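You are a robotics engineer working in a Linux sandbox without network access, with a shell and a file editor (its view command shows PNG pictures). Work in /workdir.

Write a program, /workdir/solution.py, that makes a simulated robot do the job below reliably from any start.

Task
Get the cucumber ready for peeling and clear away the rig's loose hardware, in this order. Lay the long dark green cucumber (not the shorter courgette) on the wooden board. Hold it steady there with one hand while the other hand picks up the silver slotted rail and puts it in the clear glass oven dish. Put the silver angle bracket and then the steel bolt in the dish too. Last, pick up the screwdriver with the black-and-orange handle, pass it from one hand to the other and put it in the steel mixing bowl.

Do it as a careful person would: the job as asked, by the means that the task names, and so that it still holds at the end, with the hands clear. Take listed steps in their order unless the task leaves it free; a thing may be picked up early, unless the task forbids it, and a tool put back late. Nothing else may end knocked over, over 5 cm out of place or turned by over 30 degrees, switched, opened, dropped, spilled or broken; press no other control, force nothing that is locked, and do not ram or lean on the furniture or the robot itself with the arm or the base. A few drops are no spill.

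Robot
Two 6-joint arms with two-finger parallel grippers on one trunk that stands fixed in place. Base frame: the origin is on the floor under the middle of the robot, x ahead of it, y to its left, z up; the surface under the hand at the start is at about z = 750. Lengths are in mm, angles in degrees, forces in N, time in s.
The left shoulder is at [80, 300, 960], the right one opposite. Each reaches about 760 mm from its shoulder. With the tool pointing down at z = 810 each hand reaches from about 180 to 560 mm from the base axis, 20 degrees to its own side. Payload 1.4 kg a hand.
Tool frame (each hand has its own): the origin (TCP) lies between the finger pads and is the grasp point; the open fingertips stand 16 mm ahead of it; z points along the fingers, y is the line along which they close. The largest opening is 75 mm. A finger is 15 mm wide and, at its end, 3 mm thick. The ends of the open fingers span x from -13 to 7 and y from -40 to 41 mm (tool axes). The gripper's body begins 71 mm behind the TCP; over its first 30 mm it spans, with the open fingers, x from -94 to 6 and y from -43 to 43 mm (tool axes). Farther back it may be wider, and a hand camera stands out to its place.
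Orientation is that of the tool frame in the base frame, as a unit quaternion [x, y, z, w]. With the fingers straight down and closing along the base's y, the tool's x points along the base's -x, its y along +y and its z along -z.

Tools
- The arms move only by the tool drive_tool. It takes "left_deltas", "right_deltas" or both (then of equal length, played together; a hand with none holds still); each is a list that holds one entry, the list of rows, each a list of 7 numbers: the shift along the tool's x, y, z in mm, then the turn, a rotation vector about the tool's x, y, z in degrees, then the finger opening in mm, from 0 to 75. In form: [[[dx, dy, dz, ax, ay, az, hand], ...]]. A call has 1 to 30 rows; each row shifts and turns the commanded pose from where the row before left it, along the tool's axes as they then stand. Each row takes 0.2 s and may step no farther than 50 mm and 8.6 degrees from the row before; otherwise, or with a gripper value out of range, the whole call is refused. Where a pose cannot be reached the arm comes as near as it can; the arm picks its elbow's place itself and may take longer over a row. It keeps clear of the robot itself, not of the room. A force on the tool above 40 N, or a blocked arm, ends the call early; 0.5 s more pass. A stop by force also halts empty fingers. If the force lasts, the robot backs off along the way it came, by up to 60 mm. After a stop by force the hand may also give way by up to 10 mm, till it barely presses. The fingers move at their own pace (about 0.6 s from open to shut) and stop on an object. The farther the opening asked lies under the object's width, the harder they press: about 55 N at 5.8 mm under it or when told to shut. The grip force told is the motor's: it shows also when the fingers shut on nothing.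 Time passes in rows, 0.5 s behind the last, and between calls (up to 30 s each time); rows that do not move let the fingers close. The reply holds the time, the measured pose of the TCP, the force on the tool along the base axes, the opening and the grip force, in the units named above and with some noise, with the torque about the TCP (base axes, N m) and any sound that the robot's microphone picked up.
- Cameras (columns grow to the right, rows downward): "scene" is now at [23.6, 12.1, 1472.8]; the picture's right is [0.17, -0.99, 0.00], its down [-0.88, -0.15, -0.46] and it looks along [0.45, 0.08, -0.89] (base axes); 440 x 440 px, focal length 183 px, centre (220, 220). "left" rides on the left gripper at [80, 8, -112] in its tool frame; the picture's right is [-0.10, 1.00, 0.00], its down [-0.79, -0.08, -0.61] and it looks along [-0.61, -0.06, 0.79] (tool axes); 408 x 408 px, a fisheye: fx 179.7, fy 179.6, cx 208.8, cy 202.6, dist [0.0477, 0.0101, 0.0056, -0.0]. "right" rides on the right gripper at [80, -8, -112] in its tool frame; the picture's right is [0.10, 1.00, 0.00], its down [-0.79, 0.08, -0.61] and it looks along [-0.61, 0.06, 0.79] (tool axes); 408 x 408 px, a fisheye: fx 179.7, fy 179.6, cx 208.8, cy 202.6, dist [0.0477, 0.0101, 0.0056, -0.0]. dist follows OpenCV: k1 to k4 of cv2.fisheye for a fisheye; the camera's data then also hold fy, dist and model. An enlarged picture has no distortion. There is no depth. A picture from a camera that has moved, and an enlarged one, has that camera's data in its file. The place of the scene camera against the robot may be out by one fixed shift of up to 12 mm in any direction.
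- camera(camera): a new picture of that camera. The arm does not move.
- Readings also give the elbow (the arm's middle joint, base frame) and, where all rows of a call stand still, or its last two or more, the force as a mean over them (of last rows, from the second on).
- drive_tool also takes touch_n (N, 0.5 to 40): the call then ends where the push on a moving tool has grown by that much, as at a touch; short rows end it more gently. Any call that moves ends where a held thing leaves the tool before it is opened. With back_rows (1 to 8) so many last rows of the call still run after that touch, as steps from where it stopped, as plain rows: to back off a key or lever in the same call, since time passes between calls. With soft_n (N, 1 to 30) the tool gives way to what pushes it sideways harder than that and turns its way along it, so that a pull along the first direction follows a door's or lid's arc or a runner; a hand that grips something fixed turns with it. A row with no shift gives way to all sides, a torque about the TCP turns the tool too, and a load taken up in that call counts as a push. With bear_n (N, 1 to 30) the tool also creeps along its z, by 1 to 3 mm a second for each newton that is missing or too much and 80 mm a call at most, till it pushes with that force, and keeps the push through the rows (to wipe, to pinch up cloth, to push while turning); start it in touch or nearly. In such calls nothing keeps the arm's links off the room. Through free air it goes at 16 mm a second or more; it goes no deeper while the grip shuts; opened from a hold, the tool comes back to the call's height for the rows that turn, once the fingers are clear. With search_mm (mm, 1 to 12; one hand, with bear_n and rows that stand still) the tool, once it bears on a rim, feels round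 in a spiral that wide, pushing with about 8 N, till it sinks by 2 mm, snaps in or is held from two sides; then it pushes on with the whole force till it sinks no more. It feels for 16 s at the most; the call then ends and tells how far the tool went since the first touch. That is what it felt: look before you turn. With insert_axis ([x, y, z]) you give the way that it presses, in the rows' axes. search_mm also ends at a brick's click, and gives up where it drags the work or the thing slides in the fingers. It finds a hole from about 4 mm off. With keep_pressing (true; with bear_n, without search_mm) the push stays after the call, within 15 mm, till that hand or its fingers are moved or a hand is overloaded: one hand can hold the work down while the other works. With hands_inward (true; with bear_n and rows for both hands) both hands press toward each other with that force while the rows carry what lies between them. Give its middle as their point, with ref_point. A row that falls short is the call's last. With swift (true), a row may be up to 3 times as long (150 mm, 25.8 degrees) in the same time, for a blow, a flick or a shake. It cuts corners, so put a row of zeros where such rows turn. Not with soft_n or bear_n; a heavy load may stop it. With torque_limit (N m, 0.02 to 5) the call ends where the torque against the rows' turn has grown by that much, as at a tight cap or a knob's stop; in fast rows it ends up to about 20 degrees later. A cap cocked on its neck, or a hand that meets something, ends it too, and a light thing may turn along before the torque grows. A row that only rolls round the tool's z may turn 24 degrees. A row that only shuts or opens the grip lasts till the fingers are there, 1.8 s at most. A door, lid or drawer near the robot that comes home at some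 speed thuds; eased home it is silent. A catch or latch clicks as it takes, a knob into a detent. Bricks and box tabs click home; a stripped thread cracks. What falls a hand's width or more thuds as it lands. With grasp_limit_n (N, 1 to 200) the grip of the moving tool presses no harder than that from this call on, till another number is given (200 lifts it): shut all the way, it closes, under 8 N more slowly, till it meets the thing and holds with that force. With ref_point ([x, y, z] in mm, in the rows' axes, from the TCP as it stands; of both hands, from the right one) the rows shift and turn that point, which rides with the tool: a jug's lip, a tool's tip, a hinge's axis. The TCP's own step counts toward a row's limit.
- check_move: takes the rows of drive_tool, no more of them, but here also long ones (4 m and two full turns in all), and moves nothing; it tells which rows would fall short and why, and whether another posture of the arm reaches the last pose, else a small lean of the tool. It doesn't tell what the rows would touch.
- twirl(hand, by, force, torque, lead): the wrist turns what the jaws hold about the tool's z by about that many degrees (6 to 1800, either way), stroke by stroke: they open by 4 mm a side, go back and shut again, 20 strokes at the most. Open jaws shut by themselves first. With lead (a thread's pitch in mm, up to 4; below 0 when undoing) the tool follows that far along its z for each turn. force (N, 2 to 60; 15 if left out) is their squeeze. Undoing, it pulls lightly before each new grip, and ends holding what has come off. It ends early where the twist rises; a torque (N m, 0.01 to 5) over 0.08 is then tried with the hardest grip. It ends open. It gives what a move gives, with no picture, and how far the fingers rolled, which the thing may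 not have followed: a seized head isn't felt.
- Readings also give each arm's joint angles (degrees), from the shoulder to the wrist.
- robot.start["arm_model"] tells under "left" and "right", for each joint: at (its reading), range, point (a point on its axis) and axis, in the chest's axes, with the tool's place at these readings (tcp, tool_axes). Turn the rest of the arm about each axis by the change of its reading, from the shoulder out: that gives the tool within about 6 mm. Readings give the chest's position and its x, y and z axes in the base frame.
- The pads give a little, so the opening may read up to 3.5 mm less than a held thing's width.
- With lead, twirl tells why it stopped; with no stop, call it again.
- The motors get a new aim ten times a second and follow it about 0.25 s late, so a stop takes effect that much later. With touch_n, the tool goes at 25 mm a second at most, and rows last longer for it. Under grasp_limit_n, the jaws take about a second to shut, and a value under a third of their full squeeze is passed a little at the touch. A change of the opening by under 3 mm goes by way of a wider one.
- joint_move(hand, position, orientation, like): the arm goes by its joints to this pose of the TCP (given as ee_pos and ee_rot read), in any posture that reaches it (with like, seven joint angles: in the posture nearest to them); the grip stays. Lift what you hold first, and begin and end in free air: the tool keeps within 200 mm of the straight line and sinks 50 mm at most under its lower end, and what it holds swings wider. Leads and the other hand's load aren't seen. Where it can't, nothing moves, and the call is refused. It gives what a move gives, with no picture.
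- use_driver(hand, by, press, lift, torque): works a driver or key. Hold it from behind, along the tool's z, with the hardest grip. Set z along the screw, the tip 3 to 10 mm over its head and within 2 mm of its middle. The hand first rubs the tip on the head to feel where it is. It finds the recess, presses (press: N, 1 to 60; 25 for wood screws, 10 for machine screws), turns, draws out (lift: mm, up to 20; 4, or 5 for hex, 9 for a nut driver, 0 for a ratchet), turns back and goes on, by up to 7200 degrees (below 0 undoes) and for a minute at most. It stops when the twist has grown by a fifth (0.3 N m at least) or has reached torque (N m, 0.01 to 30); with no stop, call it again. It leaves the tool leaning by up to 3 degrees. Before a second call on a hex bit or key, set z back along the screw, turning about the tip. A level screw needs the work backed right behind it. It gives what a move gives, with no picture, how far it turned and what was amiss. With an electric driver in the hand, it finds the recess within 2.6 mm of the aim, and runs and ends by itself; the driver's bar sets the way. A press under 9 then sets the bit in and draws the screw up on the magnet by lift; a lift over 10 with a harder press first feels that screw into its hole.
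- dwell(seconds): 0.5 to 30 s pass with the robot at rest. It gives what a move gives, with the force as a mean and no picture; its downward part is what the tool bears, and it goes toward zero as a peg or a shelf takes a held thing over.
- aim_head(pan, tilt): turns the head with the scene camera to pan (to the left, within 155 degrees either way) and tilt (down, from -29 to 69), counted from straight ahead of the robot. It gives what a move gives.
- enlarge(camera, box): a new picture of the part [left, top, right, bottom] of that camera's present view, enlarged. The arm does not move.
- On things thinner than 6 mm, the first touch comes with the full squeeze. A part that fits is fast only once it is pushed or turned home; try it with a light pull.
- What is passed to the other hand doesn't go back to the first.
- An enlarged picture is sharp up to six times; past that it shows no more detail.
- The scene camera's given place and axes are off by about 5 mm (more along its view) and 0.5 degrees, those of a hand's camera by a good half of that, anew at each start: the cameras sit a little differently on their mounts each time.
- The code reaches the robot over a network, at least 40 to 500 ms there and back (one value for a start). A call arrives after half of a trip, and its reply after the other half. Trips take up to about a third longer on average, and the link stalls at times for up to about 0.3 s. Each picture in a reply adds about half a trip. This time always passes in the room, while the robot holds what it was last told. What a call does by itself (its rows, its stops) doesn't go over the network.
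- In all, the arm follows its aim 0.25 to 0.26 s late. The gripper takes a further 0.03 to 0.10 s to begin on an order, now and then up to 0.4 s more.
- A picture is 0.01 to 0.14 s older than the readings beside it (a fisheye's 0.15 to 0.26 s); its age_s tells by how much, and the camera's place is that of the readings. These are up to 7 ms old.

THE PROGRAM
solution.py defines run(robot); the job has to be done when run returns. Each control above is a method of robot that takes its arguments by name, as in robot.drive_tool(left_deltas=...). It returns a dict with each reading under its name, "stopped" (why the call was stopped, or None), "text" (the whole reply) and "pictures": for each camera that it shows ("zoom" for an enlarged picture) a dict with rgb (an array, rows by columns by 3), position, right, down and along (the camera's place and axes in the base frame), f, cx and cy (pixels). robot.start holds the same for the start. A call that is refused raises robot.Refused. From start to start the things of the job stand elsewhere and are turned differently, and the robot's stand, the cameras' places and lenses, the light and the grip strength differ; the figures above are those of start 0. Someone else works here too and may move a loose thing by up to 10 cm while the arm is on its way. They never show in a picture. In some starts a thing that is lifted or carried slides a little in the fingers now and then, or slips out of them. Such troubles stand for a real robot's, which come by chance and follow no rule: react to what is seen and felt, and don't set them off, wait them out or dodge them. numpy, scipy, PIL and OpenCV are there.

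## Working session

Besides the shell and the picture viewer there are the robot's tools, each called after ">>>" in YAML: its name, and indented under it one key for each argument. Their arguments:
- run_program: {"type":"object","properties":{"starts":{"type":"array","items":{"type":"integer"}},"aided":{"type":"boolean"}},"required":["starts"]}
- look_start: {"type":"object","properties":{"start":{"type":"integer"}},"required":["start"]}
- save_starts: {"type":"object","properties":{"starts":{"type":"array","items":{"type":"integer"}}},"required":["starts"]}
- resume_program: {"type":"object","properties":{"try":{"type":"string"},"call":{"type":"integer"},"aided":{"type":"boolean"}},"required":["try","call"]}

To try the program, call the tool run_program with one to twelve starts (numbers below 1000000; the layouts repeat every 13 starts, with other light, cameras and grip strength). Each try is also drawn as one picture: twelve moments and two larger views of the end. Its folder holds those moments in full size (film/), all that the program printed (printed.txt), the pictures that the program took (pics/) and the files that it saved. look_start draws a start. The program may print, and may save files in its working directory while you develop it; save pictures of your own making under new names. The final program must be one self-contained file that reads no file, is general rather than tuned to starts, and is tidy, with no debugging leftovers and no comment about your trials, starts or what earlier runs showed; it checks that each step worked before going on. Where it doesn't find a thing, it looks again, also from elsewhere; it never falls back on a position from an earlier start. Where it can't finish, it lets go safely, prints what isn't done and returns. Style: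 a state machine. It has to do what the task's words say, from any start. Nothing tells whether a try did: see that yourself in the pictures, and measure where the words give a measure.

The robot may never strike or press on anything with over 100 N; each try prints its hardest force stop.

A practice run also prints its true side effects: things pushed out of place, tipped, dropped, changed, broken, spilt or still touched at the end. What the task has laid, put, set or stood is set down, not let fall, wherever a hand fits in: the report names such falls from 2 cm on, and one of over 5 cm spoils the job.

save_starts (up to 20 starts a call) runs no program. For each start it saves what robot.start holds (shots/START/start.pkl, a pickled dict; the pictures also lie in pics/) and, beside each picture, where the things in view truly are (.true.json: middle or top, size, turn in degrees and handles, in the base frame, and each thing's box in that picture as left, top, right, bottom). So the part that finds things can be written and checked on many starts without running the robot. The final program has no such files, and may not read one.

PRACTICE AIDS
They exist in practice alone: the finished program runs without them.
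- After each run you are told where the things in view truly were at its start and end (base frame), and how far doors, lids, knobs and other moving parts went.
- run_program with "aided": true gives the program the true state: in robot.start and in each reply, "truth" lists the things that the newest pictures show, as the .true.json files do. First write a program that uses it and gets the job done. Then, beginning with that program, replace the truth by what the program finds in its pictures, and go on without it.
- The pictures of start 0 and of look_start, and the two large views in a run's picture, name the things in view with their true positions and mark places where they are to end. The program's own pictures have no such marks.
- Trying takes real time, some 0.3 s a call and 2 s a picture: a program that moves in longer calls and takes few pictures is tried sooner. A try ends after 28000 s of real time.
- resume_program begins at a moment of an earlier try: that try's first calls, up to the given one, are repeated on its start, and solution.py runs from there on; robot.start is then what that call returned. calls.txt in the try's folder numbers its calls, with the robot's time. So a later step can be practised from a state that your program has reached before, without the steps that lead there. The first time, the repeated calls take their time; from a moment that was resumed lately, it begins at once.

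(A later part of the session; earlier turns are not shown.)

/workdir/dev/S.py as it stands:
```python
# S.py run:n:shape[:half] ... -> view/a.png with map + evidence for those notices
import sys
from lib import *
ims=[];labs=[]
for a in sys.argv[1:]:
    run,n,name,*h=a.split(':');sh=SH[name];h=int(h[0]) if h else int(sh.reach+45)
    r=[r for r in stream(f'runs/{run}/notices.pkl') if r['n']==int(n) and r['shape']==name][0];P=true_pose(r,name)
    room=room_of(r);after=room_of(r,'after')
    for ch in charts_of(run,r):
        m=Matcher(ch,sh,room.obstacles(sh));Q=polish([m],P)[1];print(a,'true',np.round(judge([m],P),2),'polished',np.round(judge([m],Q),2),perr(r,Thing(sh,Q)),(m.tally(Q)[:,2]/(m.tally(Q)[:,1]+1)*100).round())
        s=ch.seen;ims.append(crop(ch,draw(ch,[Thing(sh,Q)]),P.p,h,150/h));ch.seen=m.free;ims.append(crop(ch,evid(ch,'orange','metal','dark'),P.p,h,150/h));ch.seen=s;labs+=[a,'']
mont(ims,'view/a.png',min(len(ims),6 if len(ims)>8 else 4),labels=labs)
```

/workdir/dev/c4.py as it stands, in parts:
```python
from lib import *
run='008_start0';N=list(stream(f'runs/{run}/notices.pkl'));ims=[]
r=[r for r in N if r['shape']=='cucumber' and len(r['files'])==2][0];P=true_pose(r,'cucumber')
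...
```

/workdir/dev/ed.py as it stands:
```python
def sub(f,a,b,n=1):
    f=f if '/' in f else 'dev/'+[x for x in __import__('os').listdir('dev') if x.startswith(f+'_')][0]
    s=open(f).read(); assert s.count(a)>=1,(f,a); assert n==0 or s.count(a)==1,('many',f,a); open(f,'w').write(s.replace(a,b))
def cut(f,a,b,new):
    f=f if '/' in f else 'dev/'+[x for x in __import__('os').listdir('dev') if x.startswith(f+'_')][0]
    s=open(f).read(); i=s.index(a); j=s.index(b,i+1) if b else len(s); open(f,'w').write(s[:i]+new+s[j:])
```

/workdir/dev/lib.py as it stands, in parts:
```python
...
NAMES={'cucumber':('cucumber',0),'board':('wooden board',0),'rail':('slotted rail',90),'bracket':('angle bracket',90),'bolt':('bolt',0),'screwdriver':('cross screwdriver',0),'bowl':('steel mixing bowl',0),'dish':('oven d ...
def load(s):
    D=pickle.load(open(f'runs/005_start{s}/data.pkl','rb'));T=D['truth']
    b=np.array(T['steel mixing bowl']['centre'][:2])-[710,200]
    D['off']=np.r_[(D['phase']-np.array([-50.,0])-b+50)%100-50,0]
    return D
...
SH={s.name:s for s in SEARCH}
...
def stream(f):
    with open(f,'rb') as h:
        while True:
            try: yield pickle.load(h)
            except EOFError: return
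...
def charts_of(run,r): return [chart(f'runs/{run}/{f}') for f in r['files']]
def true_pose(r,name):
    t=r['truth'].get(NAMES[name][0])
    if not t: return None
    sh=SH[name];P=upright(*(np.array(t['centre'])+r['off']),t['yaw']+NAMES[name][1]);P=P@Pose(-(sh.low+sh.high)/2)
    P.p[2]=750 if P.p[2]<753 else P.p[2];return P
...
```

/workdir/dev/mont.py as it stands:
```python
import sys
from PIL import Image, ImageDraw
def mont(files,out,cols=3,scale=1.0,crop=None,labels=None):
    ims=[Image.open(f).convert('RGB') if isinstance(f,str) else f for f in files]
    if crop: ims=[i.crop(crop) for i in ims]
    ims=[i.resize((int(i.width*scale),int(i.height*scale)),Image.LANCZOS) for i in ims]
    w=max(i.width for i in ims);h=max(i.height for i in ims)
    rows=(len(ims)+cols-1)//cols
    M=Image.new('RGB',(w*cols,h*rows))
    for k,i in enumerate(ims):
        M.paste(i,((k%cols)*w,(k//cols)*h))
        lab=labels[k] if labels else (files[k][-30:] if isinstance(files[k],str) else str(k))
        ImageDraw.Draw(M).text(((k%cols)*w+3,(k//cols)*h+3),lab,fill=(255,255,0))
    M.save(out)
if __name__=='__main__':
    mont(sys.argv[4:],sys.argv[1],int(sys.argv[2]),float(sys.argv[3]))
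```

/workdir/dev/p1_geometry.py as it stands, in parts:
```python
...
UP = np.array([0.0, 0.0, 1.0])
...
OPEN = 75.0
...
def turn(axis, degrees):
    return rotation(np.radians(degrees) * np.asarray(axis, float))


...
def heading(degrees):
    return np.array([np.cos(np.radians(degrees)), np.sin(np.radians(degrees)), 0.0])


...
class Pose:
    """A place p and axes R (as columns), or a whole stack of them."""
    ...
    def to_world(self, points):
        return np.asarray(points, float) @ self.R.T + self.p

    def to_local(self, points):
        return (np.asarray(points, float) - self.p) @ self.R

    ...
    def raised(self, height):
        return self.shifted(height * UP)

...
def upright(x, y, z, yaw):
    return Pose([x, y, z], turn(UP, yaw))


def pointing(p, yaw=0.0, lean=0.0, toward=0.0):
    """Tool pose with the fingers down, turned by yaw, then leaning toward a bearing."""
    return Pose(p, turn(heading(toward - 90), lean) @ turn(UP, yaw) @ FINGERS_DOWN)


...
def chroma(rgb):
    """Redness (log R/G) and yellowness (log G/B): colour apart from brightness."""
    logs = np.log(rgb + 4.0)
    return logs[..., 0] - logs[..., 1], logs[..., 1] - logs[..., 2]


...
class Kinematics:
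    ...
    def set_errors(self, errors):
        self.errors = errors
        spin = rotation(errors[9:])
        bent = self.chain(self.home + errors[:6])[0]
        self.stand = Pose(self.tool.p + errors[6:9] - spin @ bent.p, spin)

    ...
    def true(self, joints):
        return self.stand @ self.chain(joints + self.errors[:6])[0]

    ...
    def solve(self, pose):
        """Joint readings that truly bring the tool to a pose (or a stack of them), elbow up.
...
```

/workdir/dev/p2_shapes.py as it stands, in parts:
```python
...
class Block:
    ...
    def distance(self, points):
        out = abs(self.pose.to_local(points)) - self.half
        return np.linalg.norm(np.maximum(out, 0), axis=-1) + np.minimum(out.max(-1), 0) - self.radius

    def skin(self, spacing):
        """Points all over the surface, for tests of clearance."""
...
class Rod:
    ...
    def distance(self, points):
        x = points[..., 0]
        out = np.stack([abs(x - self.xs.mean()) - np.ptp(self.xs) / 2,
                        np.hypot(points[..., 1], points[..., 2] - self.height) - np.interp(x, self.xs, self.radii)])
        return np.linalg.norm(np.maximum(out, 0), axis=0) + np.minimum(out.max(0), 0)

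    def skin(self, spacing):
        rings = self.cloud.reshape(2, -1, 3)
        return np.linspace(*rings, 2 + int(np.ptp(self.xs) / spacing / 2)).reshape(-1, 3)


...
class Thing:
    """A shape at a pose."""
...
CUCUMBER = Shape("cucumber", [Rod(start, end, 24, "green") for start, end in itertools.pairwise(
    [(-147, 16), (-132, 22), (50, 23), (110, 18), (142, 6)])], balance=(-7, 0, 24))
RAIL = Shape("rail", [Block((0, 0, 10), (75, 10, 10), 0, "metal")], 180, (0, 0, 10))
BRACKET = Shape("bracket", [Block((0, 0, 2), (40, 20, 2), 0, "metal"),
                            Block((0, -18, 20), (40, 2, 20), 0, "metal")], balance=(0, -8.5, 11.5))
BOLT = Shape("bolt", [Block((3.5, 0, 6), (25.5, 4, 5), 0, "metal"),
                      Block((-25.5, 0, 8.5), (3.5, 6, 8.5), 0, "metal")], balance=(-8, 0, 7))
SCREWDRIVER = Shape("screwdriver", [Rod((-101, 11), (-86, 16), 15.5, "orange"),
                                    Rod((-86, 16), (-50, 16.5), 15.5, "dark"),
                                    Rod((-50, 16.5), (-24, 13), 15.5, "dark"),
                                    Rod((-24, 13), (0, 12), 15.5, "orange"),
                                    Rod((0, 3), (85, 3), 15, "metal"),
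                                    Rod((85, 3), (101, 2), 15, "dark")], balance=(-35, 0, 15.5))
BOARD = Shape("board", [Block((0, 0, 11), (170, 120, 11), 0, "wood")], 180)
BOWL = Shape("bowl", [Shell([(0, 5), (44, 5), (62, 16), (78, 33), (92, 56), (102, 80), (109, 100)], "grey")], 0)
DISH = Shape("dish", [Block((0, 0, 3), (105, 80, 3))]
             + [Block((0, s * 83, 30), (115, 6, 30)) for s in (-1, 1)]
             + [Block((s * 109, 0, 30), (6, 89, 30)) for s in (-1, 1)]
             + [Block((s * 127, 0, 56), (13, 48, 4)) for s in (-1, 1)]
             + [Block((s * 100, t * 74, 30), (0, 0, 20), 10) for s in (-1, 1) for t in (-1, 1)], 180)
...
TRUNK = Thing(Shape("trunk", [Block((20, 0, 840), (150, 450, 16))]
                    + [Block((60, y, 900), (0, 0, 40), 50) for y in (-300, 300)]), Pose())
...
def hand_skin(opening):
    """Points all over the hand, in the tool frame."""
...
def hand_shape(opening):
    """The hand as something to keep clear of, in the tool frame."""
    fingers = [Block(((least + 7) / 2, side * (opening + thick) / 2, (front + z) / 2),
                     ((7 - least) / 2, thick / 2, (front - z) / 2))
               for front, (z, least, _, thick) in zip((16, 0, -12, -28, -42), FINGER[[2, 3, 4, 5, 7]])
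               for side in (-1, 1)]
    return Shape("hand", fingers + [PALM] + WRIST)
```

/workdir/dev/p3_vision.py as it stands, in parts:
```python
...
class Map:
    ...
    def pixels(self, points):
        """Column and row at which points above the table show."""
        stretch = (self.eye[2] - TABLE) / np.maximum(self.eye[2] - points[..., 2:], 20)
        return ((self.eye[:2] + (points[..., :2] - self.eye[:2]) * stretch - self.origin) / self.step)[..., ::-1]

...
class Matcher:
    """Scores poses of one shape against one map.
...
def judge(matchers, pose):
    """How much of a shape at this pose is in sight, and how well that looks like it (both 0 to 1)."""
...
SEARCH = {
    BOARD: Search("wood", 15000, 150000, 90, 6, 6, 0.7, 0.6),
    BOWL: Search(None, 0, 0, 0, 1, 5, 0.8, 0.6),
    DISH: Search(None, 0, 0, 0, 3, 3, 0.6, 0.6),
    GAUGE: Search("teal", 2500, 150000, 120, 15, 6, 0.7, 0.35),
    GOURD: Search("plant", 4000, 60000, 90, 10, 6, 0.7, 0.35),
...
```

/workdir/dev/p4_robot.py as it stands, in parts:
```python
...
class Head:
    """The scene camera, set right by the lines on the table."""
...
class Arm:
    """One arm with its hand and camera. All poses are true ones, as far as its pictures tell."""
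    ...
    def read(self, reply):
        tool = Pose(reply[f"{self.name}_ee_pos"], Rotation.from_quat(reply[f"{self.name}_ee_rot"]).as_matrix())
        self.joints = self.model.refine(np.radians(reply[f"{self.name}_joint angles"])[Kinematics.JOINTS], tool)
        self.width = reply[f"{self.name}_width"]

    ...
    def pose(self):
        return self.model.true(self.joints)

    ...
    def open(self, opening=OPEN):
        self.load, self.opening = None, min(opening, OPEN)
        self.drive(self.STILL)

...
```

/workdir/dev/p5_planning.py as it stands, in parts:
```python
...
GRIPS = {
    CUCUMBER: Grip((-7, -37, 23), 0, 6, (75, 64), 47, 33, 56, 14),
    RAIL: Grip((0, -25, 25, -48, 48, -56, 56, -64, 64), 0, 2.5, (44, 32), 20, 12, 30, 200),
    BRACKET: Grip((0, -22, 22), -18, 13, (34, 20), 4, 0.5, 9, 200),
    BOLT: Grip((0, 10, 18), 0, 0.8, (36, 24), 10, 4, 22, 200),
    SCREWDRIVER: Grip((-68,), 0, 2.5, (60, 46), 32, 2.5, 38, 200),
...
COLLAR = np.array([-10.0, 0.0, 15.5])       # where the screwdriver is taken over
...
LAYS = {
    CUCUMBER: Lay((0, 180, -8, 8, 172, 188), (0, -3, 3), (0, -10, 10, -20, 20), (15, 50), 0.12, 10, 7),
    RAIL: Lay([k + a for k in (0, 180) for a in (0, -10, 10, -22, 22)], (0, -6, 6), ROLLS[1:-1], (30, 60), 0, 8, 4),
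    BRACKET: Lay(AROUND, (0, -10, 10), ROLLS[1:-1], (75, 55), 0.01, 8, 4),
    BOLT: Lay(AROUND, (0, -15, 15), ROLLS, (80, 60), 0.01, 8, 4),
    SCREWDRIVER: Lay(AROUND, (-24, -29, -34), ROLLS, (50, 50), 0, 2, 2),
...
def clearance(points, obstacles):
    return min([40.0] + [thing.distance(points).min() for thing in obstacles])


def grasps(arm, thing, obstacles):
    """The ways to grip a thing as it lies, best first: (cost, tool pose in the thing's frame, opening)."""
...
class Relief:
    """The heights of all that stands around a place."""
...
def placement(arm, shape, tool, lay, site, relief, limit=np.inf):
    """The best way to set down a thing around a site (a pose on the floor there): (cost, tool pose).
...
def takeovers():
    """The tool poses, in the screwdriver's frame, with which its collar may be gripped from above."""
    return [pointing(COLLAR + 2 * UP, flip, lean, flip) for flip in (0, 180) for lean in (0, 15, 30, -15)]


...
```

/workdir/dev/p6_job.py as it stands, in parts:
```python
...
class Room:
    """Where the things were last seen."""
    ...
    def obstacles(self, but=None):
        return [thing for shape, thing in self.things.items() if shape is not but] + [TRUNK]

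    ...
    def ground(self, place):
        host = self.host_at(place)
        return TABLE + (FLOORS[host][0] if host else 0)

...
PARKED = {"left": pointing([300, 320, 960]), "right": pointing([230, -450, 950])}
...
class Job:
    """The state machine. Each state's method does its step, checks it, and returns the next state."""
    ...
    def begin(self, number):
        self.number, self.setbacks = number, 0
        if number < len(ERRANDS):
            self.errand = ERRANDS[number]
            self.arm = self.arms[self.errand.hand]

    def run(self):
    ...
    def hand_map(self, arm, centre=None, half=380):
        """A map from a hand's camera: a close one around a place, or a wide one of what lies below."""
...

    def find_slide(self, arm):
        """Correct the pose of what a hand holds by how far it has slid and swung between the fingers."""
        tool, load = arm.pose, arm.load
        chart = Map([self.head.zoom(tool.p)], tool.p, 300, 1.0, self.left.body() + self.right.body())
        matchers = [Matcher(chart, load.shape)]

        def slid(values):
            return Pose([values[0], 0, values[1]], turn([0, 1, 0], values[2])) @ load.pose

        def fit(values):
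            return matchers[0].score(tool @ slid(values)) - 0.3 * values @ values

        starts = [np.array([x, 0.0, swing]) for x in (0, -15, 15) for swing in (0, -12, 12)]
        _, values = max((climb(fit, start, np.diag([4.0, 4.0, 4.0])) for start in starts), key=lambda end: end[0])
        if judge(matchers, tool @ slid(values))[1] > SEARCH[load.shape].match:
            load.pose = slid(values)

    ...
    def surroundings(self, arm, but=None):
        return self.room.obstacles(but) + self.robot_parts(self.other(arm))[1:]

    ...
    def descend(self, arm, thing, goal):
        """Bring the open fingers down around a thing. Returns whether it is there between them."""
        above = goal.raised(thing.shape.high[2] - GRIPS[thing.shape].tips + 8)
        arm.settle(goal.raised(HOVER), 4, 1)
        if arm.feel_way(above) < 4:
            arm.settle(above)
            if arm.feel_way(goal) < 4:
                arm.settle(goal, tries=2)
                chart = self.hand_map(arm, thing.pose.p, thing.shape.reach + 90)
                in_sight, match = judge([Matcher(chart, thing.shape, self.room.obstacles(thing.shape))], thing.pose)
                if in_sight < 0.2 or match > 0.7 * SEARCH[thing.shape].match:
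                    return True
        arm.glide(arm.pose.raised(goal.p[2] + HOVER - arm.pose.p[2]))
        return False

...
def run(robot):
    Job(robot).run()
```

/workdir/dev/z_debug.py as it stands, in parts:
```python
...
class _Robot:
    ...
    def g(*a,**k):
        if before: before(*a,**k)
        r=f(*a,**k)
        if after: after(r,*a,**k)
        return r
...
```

View /workdir/view/a.png

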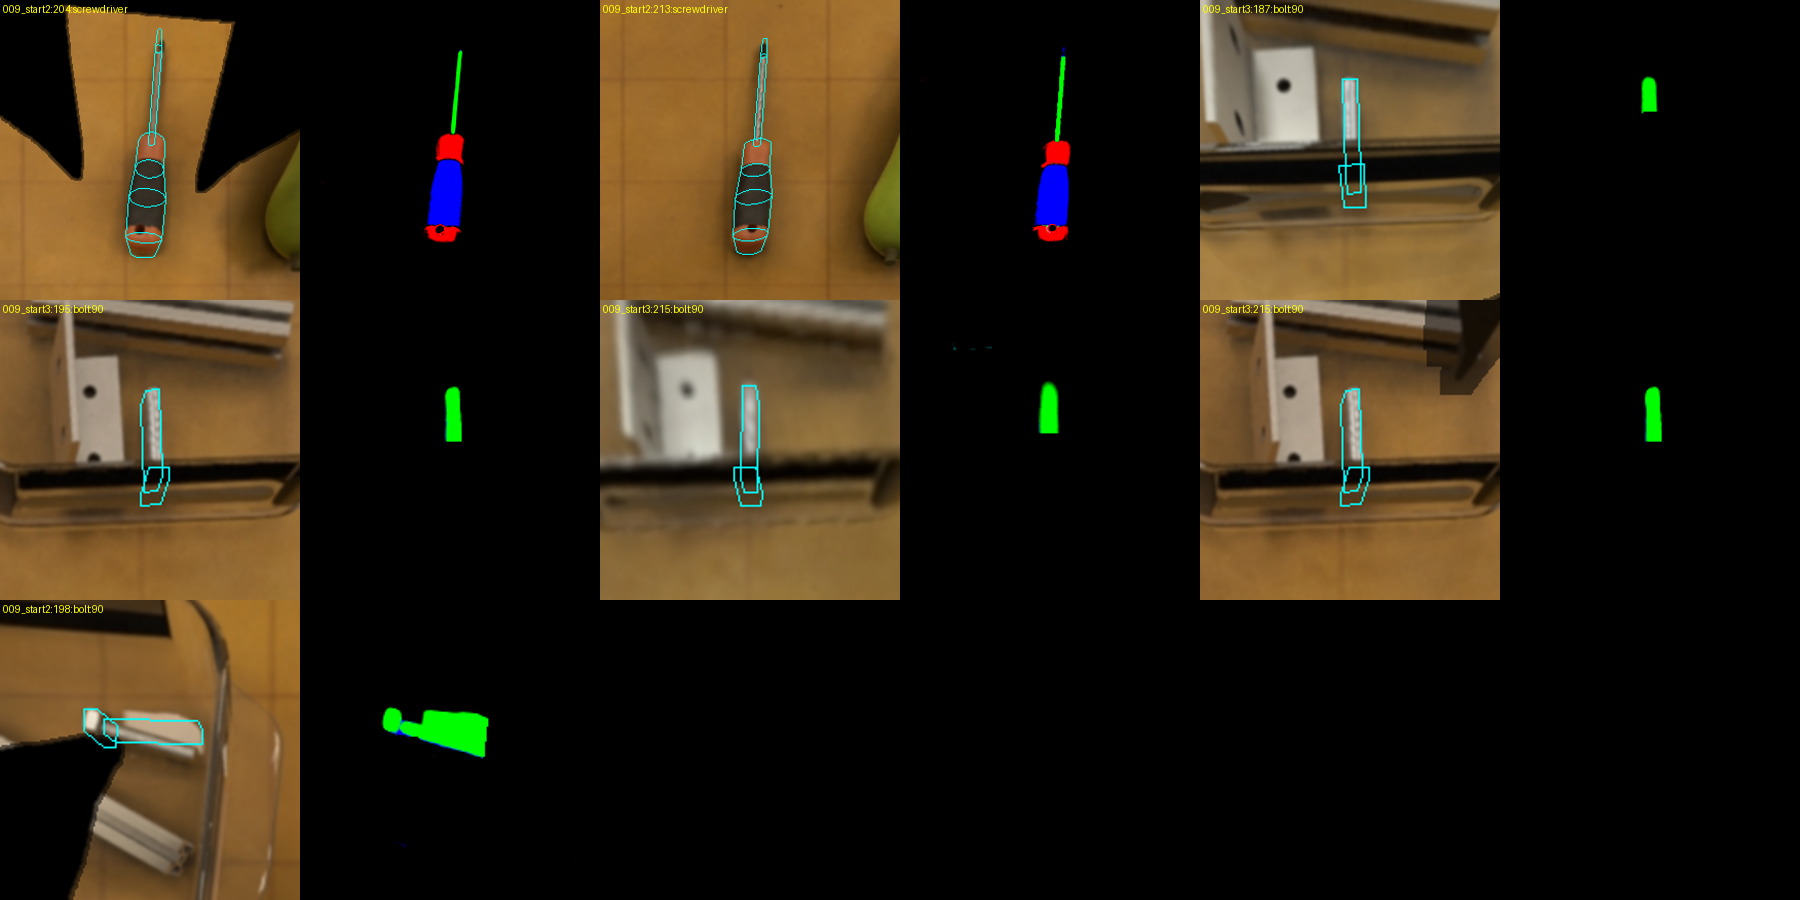

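```bash
cd /workdir && nproc && cat > dev/fake.py <<'E'
# kinematic dry run of the whole job: fake.py first last [mode] ; mode 0 = layouts as they are, 1 = one thing moved <=10cm, 2 = all small things re-turned
import sys,json,traceback
from lib import *
cv2.setNumThreads(1)
def layout(s):
    T={}
    for f in glob.glob(f'shots/{s%13}/pics/*.true.json'):
        t=json.load(open(f))
        for x in (t if isinstance(t,list) else t['things']):
            if 'centre' in x: T[x['name']]=x
    if 'sizing gauge' not in T: T['sizing gauge']=dict(centre=np.add(T['steel mixing bowl']['centre'],[-360,430,0]),yaw=90)
    W={}
    for n,sh in SH.items():
        if NAMES[n][0] not in T: print('missing',s,n);continue
        t=T[NAMES[n][0]];W[sh]=Thing(sh,upright(*t['centre'][:2],750,t['yaw']+NAMES[n][1]))
    return W
class FakeRobot:
    def __init__(s,k): s.start=pickle.load(open(f'shots/{k%13}/start.pkl','rb'))
Head.__init__=lambda s,r:setattr(s,'phase',None)
LOG=[]
def _move(s,path,pace=0): s.joints=np.array(path[-1])
Arm.move=_move
def _open(s,o=OPEN): s.load=None;s.opening=s.width=min(o,OPEN)
Arm.open=_open
def _shut(s,g): s.opening=0;s.width=g.width if not(g is GRIPS[SCREWDRIVER] and s.name=='left') else 24;return True
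Arm.shut=_shut
Arm.look=lambda s,p:None
Job.scene_map=Job.hand_map=lambda *a,**k:None
Job.find_slide=lambda *a,**k:None
Job.screwdriver_in_bowl=lambda *a:True
for _n in ('lies_where_put','still_there'): setattr(Job,_n,lambda *a,**k:True)
Job.inspect=lambda *a,**k:True
def _notice(room,shape,*a,**k):
    if shape not in room.things and shape in room.world: room.things[shape]=room.world[shape]
    return shape in room.things
Room.notice=_notice
_sd=Job.set_down
def _set(j,arm,goal,lay,*a):
    sh=arm.load.shape;P=goal@arm.load.pose;low=P.to_world(sh.skin)[:,2].min()-j.room.ground(P.p)
    fall=(P.to_world(sh.balance)[2]-sh.balance[2]-j.room.ground(P.p))
    _sd(j,arm,goal,lay,*a);j.room.world[sh]=j.room.things[sh];LOG.append(f'{sh.name[:4]} {low:.0f}/{fall:.0f}')
Job.set_down=_set
_me=meeting
def meeting(*a):
    r=_me(*a);LOG.append(f'meet{r[0].p.round()}');return r
import lib;lib.meeting=meeting
def disturb(W,rng,sh,r=100,spin=25):
    for _ in range(200):
        t=W[sh];d=rng.uniform(0.3,1)*r*heading(rng.uniform(0,360));c=Thing(sh,Pose(t.pose.p+d,turn(UP,rng.uniform(-spin,spin))@t.pose.R))
        if c.pose.p[0]>250 and clearance(c.skin(),[o for k,o in W.items() if k is not sh]+[TRUNK])>3 and all(clearance(o.skin(),[c])>3 for k,o in W.items() if k is not sh) and abs(W[DISH].pose.to_local(c.pose.p)[:2]/[140,90]).max()>(sh is not DISH): W[sh]=c;return
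def make(k,mode):
    rng=np.random.default_rng(k);W=layout(k);tag=''
    if mode==1: sh=list(GRIPS)[k//13%5];disturb(W,rng,sh);tag=sh.name
    if mode==2:
        for sh in GRIPS: disturb(W,rng,sh,60,180)
    if mode==3: sh=[BOARD,DISH,BOWL][k//13%3];disturb(W,rng,sh,100,15);tag=sh.name
    j=Job(FakeRobot(k));j.room.world=W;j.room.things=dict(W)
    for a in j.arms.values():
        a.mount_known=True;a.model.set_errors(np.r_[np.radians(rng.normal(0,[.4,.4,.4,2.5,2.5,2.5])),rng.normal(0,[7,7,3]),0,0,0])
    return j,tag
def one(a):
    k,mode=a;j,tag=make(k,mode);LOG.clear();t=time.process_time();import io
    with contextlib.redirect_stdout(io.StringIO()) as o:
        try: j.run()
        except Exception: print('CRASH',traceback.format_exc()[-400:])
    lines=list(dict.fromkeys(o.getvalue().split('\n')[:-1]))
    return k,lines==['The job is done.'],f'{k} L{k%13} {tag} {time.process_time()-t:.0f}s '+' '.join(LOG)+' | '+' '.join(l for l in lines if not l.startswith('Not d'))[:200]
if __name__=='__main__':
    import multiprocessing as mp
    a,b,mode=map(int,sys.argv[1:4]);R=mp.Pool(os.cpu_count()).map(one,[(k,mode) for k in range(a,b)],1)
    for k,ok,t in R:
        if not ok or len(sys.argv)>4: print(t)
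    print(sum(r[1] for r in R),'of',len(R))
E
python - <<'E'
exec(open('dev/ed.py').read())
sub('p6','''                chart = self.hand_map(arm, thing.pose.p, thing.shape.reach + 90)
                in_sight, match = judge([Matcher(chart, thing.shape, self.room.obstacles(thing.shape))], thing.pose)
                if in_sight < 0.2 or match > 0.7 * SEARCH[thing.shape].match:
                    return True
''','''                if self.still_there(arm, thing):
                    return True
''')
sub('p6','''    def find_slide(self''','''    def still_there(self, arm, thing):
        """Whether what a hand's camera sees of a thing's place agrees with its lying there."""
        chart = self.hand_map(arm, thing.pose.p, thing.shape.reach + 90)
        in_sight, match = judge([Matcher(chart, thing.shape, self.room.obstacles(thing.shape))], thing.pose)
        return in_sight < 0.2 or match > 0.7 * SEARCH[thing.shape].match

    def find_slide(self''')
E
export OMP_NUM_THREADS=1 OPENBLAS_NUM_THREADS=1; time python dev/fake.py 0 26 0 v
```

```text
2
0 L0  11s cucu 0/-1 rail 0/12 brac 2/17 bolt 3/10 meet[ 386. -103.  852.] scre 9/35 | The job is done.
1 L1  11s cucu 0/-1 rail 3/5 brac 1/6 bolt 0/7 meet[ 384. -142.  851.] scre 0/1 | Setback: no clear way for the left arm.
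2 L2  17s cucu 0/-1 rail 6/10 brac 0/12 bolt 6/8 scre 0/1 | Setback: no place where both hands can meet.
3 L3  10s cucu 0/-1 rail 1/13 brac -0/7 bolt -0/5 meet[ 385. -103.  851.] scre 8/38 | The job is done.
4 L4  19s cucu 0/-1 rail 4/8 brac 0/8 bolt 3/3 scre 0/1 | Setback: no place where both hands can meet.
5 L5  10s cucu 0/-1 rail 6/10 brac 0/8 bolt 3/3 meet[344. 216. 851.] scre 15/36 | The job is done.
6 L6  9s cucu 0/-1 rail 5/8 brac -0/4 bolt 5/7 meet[458. 197. 852.] scre 5/26 | The job is done.
7 L7  10s cucu 0/-1 rail 4/8 brac 0/0 bolt 1/1 meet[454. 178. 852.] scre -1/20 | The job is done.
8 L8  19s cucu 0/-1 rail 3/5 brac -0/4 bolt 4/11 scre 0/1 | Setback: no place where both hands can meet.
9 L9  13s cucu 0/-1 rail 6/9 brac 0/12 bolt 0/8 meet[342. 197. 851.] scre 9/35 | The job is done.
10 L10  20s cucu 0/-1 rail 0/12 brac 0/12 bolt 3/3 scre 0/1 | Setback: no place where both hands can meet.
11 L11  11s cucu 0/-1 rail 1/2 brac 0/3 bolt 0/7 meet[377. -85. 852.] scre 4/31 | The job is done.
12 L12  10s cucu 0/-1 rail 3/5 brac 5/13 bolt -0/7 meet[ 453. -143.  852.] scre 3/24 | The job is done.
13 L0  9s cucu 0/-1 rail 6/10 brac 0/8 bolt 5/5 meet[ 386. -103.  852.] scre 9/35 | The job is done.
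14 L1  9s cucu 0/-1 rail 3/5 brac -0/4 bolt 3/10 meet[ 458. -123.  851.] scre 6/32 | The job is done.
15 L2  22s cucu 0/-1 rail 4/8 brac 2/11 bolt 6/15 scre 0/1 | Setback: no place where both hands can meet.
16 L3  12s cucu 0/-1 rail 1/13 brac -0/7 bolt -0/5 meet[ 384. -142.  851.] scre 12/33 | The job is done.
17 L4  18s cucu 0/-1 rail 0/12 brac 1/15 bolt 6/14 scre 0/1 | Setback: no place where both hands can meet.
18 L5  10s cucu 0/-1 rail 3/5 brac 0/0 bolt 0/5 meet[344. 216. 851.] scre 16/37 | The job is done.
19 L6  10s cucu 0/-1 rail 1/1 brac 1/4 bolt 4/5 meet[377. -85. 852.] scre 6/28 | The job is done.
20 L7  12s cucu 0/-1 rail 0/11 brac 0/12 bolt 5/11 meet[ 454. -142.  852.] scre 3/24 | The job is done.
21 L8  24s cucu 0/-1 rail 3/5 brac 0/4 bolt -0/9 scre 0/1 | Setback: no place where both hands can meet.
22 L9  12s cucu 0/-1 rail 4/8 brac 0/8 bolt 6/8 meet[345. 137. 851.] scre 15/36 | The job is done.
23 L10  24s cucu 0/-1 rail 0/12 brac 0/12 bolt 9/10 scre 0/1 | Setback: no place where both hands can meet.
24 L11  12s cucu 0/-1 rail 1/2 brac 0/3 bolt 5/7 meet[362.  88. 852.] scre 4/31 | The job is done.
25 L12  9s cucu 0/-1 rail 1/2 brac 0/3 bolt 3/4 meet[ 383. -143.  852.] scre 5/26 | The job is done.
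17 of 26
real	3m2.127s
user	5m52.840s
sys	0m0.344s
```

```bash
cd /workdir && ls dev | tr '\n' ' '
cat > dev/c5.py <<'E'
import sys; sys.argv=['']
from fake import *
import fake,lib
j,_=make(2,0);j.begin(4);W=j.room.things
for sh in (RAIL,BRACKET,BOLT): W.pop(sh)
W[CUCUMBER]=Thing(CUCUMBER,W[BOARD].pose.raised(22))
for a in j.arms.values(): a.joints=a.model.solve(PARKED[a.name])[0]
print(np.degrees(j.right.model.limits).round().T)
opts=grasps(j.right,W[SCREWDRIVER],j.surroundings(j.right,SCREWDRIVER))
for c,t,o in opts: print(round(c,1),t.p.round(),t.R[:,0].round(2),o)
for flip in (0,180):
  for lean in (0,12,24,36,-12,-24):
    tool=pointing([-68,0,0],flip,lean,flip);hold=tool.raised(2.5-tool.to_world(hand_skin(40))[:,2].min());gh=Thing(hand_shape(32),hold)
    print(flip,lean,[[int(gh.distance((Pose(COLLAR-turn([1,0,0],r)@COLLAR,turn([1,0,0],r))@t).to_world(hand_skin(60))).min()) for r in (110,135,160)] for t in takeovers()])
site=j.room.site(BOWL);rel=Relief(site.p,j.room.obstacles(SCREWDRIVER))
print([round(float(placement(j.left,SCREWDRIVER,t,LAYS[SCREWDRIVER],site,rel)[0]),1) for t in takeovers()])
E
python dev/c5.py
```

```text
L S.py a1.py a10.py a2.py a3.py a4.py a5.py a6.py a7.py a8.py a9.py b1.py base.py base2.py build.sh c1.py c2.py c3.py c4.py ed.py fake.py geo.py grid.py kin.py lib.py mont.py p1_geometry.py p2_shapes.py p3_vision.py p4_robot.py p5_planning.py p6_job.py x1.py x2.py x3.py x4.py z_debug.py [[-148.  -88.    2.  -88.    2. -118.]
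 [ 173.  118.  175.   88.  178.  118.]]
3.3 [-68.   0.  18.] [-1.  0.  0.] 60
4.0 [-68.   0.  19.] [-1.   0.  -0.2] 60
4.0 [-68.   0.  19.] [-1.   0.   0.2] 60
4.7 [-68.   0.  19.] [-0.9  0.   0.4] 60
6.1 [-68.   0.  20.] [-0.9  0.  -0.4] 60
0 0 [[-4, 0, 5], [-5, 0, 5], [-6, 0, 5], [-3, 0, 2], [-7, -6, 0], [-7, -5, 0], [-5, -3, 0], [-7, -5, -1]]
0 12 [[5, 8, 9], [3, 7, 12], [0, 4, 14], [7, 6, 6], [-6, 0, 8], [-5, 1, 7], [-1, 2, 6], [-5, -2, 4]]
0 24 [[13, 14, 17], [8, 16, 21], [3, 14, 21], [13, 11, 15], [-5, 6, 12], [1, 10, 16], [5, 9, 16], [-6, 0, 9]]
0 36 [[21, 23, 27], [15, 25, 25], [7, 20, 21], [21, 20, 24], [0, 11, 12], [7, 16, 16], [14, 18, 19], [-6, 3, 8]]
0 -12 [[-6, -6, -5], [-3, -6, -4], [-4, -5, -5], [-9, -6, -5], [-6, -7, -5], [-6, -7, -5], [-8, -6, -4], [-7, -6, -5]]
0 -24 [[-12, -7, -6], [-10, -6, -6], [-12, -6, -5], [-13, -12, -6], [-11, -6, -7], [-11, -6, -6], [-9, -6, -6], [-10, -7, -7]]
180 0 [[40, 40, 40], [35, 39, 40], [23, 31, 31], [40, 40, 40], [5, 15, 17], [18, 26, 26], [29, 33, 35], [-5, 5, 10]]
180 12 [[35, 37, 39], [27, 35, 40], [17, 28, 34], [35, 34, 36], [1, 13, 19], [12, 23, 29], [23, 30, 34], [-4, 3, 10]]
180 24 [[26, 28, 32], [18, 29, 35], [9, 22, 34], [27, 25, 29], [-3, 10, 20], [6, 19, 28], [16, 24, 28], [-7, 1, 9]]
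180 36 [[14, 18, 22], [7, 20, 25], [1, 15, 28], [16, 15, 20], [-4, 5, 18], [0, 13, 21], [8, 14, 20], [-6, -1, 9]]
180 -12 [[40, 40, 40], [37, 39, 37], [21, 31, 29], [40, 38, 39], [7, 16, 16], [20, 26, 25], [32, 34, 32], [-5, 5, 11]]
180 -24 [[40, 39, 38], [40, 37, 35], [9, 27, 28], [38, 36, 37], [7, 17, 15], [22, 26, 23], [35, 33, 30], [-3, 3, 11]]
[44.5, 43.8, 58.5, 58.5, 91.5, 81.8, 75.9, 96.6]
```

```bash
cd /workdir && cat > dev/c6.py <<'E'
import sys; a=sys.argv[1:]; sys.argv=['']
from fake import *
import fake,lib
j,_=make(int(a[0]),int(a[1]));_r=lib.route
def rt(arm,goal,obs,*k):
    try: return _r(arm,goal,obs,*k)
    except Trouble:
        print('FAIL',j.errand.shape.name,arm.name,arm.pose.p,np.degrees(arm.joints),'->',goal.p,np.degrees(arm.model.solve(goal)[0]),arm.model.solve(goal)[1])
        sc=lib.sweep_clearance;ln=arm.line
        def sc2(arm,path,o):
            r=sc(arm,path,o);k=r.argmin();who=min(o,key=lambda t:sc(arm,[path[k]],[t])[0]);print('   leg',len(path),r[[0,k,-1]],k,who.shape.name,arm.model.true(path[k]).p);return r
        def ln2(s,g):
            r=ln(s,g)
            if r is None: print('   noline',s.p,g.p)
            return r
        lib.sweep_clearance=sc2;arm.line=ln2
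        try: _r(arm,goal,obs,*k)
        except Trouble: pass
        raise SystemExit
lib.route=rt;j.run()
E
python dev/c6.py 1 0 | head -24
```

```text
FAIL screwdriver left [ 330.5 -118.6  851.3] [ 44.4  34.  115.1 -19.   64.4  49.3] -> [686.2 238.3 919.5] [   5.    69.7   17.6   66.2   72.9 -113.9] -10.024526919592773
   noline [686.2 238.3 919.5] [686.2 238.3 919.5]
   noline [686.2 238.3 919.5] [686.2 238.3 919.5]
   noline [686.2 238.3 919.5] [686.2 238.3 919.5]
   noline [686.2 238.3 919.5] [686.2 238.3 919.5]
   noline [686.2 238.3 919.5] [686.2 238.3 919.5]
   noline [686.2 238.3 919.5] [686.2 238.3 919.5]
   noline [686.2 238.3 923.5] [686.2 238.3 919.5]
   noline [686.2 238.3 923.5] [686.2 238.3 919.5]
   noline [686.2 238.3 958.5] [686.2 238.3 919.5]
   noline [686.2 238.3 958.5] [686.2 238.3 919.5]
   noline [686.2 238.3 998.5] [686.2 238.3 919.5]
   noline [686.2 238.3 998.5] [686.2 238.3 919.5]
```

```bash
cd /workdir && cat > dev/c7.py <<'E'
from lib import *
ims=[]
for run,n in (('009_start2',204),('009_start2',213),('008_start0',220),('009_start3',13),('009_start1',13)):
    r=[r for r in stream(f'runs/{run}/notices.pkl') if r['n']==n and r['shape']=='screwdriver'][0];P=true_pose(r,'screwdriver');ch=charts_of(run,r)[0]
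    x,y=np.meshgrid(np.arange(-120,121,.5),np.arange(-25,26,.5));px=ch.pixels(P.to_world(np.stack([x,y,np.full_like(x,15.5)],-1))).astype(np.float32)
    im=cv2.remap(ch.image,px[...,0].copy(),px[...,1].copy(),1);red,ye=np.subtract(chroma(im),np.reshape(chroma(ch.table),(2,1,1)));l=im[...,1]/ch.table[1]
    print(run,n,P.to_local(ch.eye).round(),' '.join(f'{red[50,k]*100:.0f},{ye[50,k]*100:.0f},{l[50,k]*100:.0f}' for k in (16,24,32,40,46,52,200,220,230,238,246)))
    ims+=[Image.fromarray(np.clip(im*150/ch.table[0],0,255).astype(np.uint8)),Image.fromarray(np.clip(128+red*500,0,255).astype(np.uint8)),Image.fromarray(np.clip(200+ye*300,0,255).astype(np.uint8))]
mont(ims,'view/a.png',3)
E
python dev/c7.py
```

```text
009_start2 204 [-147.   -4.  199.] -0,-2,90 -0,-2,75 17,22,50 36,34,44 33,7,55 31,-10,69 -7,-50,43 16,-36,91 18,-35,91 22,-27,87 6,-42,87
009_start2 213 [-374.  242.  717.] 2,10,56 2,19,36 31,29,39 40,42,37 35,10,46 28,-15,60 10,-44,71 20,-32,91 20,-29,94 22,-27,88 -29,-75,134
008_start0 220 [ 32.   5. 189.] 4,-4,88 25,-27,80 39,-41,32 86,-67,2 10,-76,13 -23,-66,40 22,-31,89 24,-29,92 30,-18,75 27,-17,54 -31,-78,154
009_start3 13 [ 387. -210.  716.] -1,-4,103 17,-18,97 20,-27,97 19,-29,97 11,-42,80 -18,-56,53 17,-35,96 23,-24,84 30,-15,58 24,-23,38 -17,-60,70
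009_start1 13 [ 240. -372.  717.] -0,-6,99 1,-4,94 23,-18,91 18,-36,102 16,-36,100 14,-40,99 21,-34,88 20,-30,90 26,-22,71 26,-10,43 -23,-56,89
```

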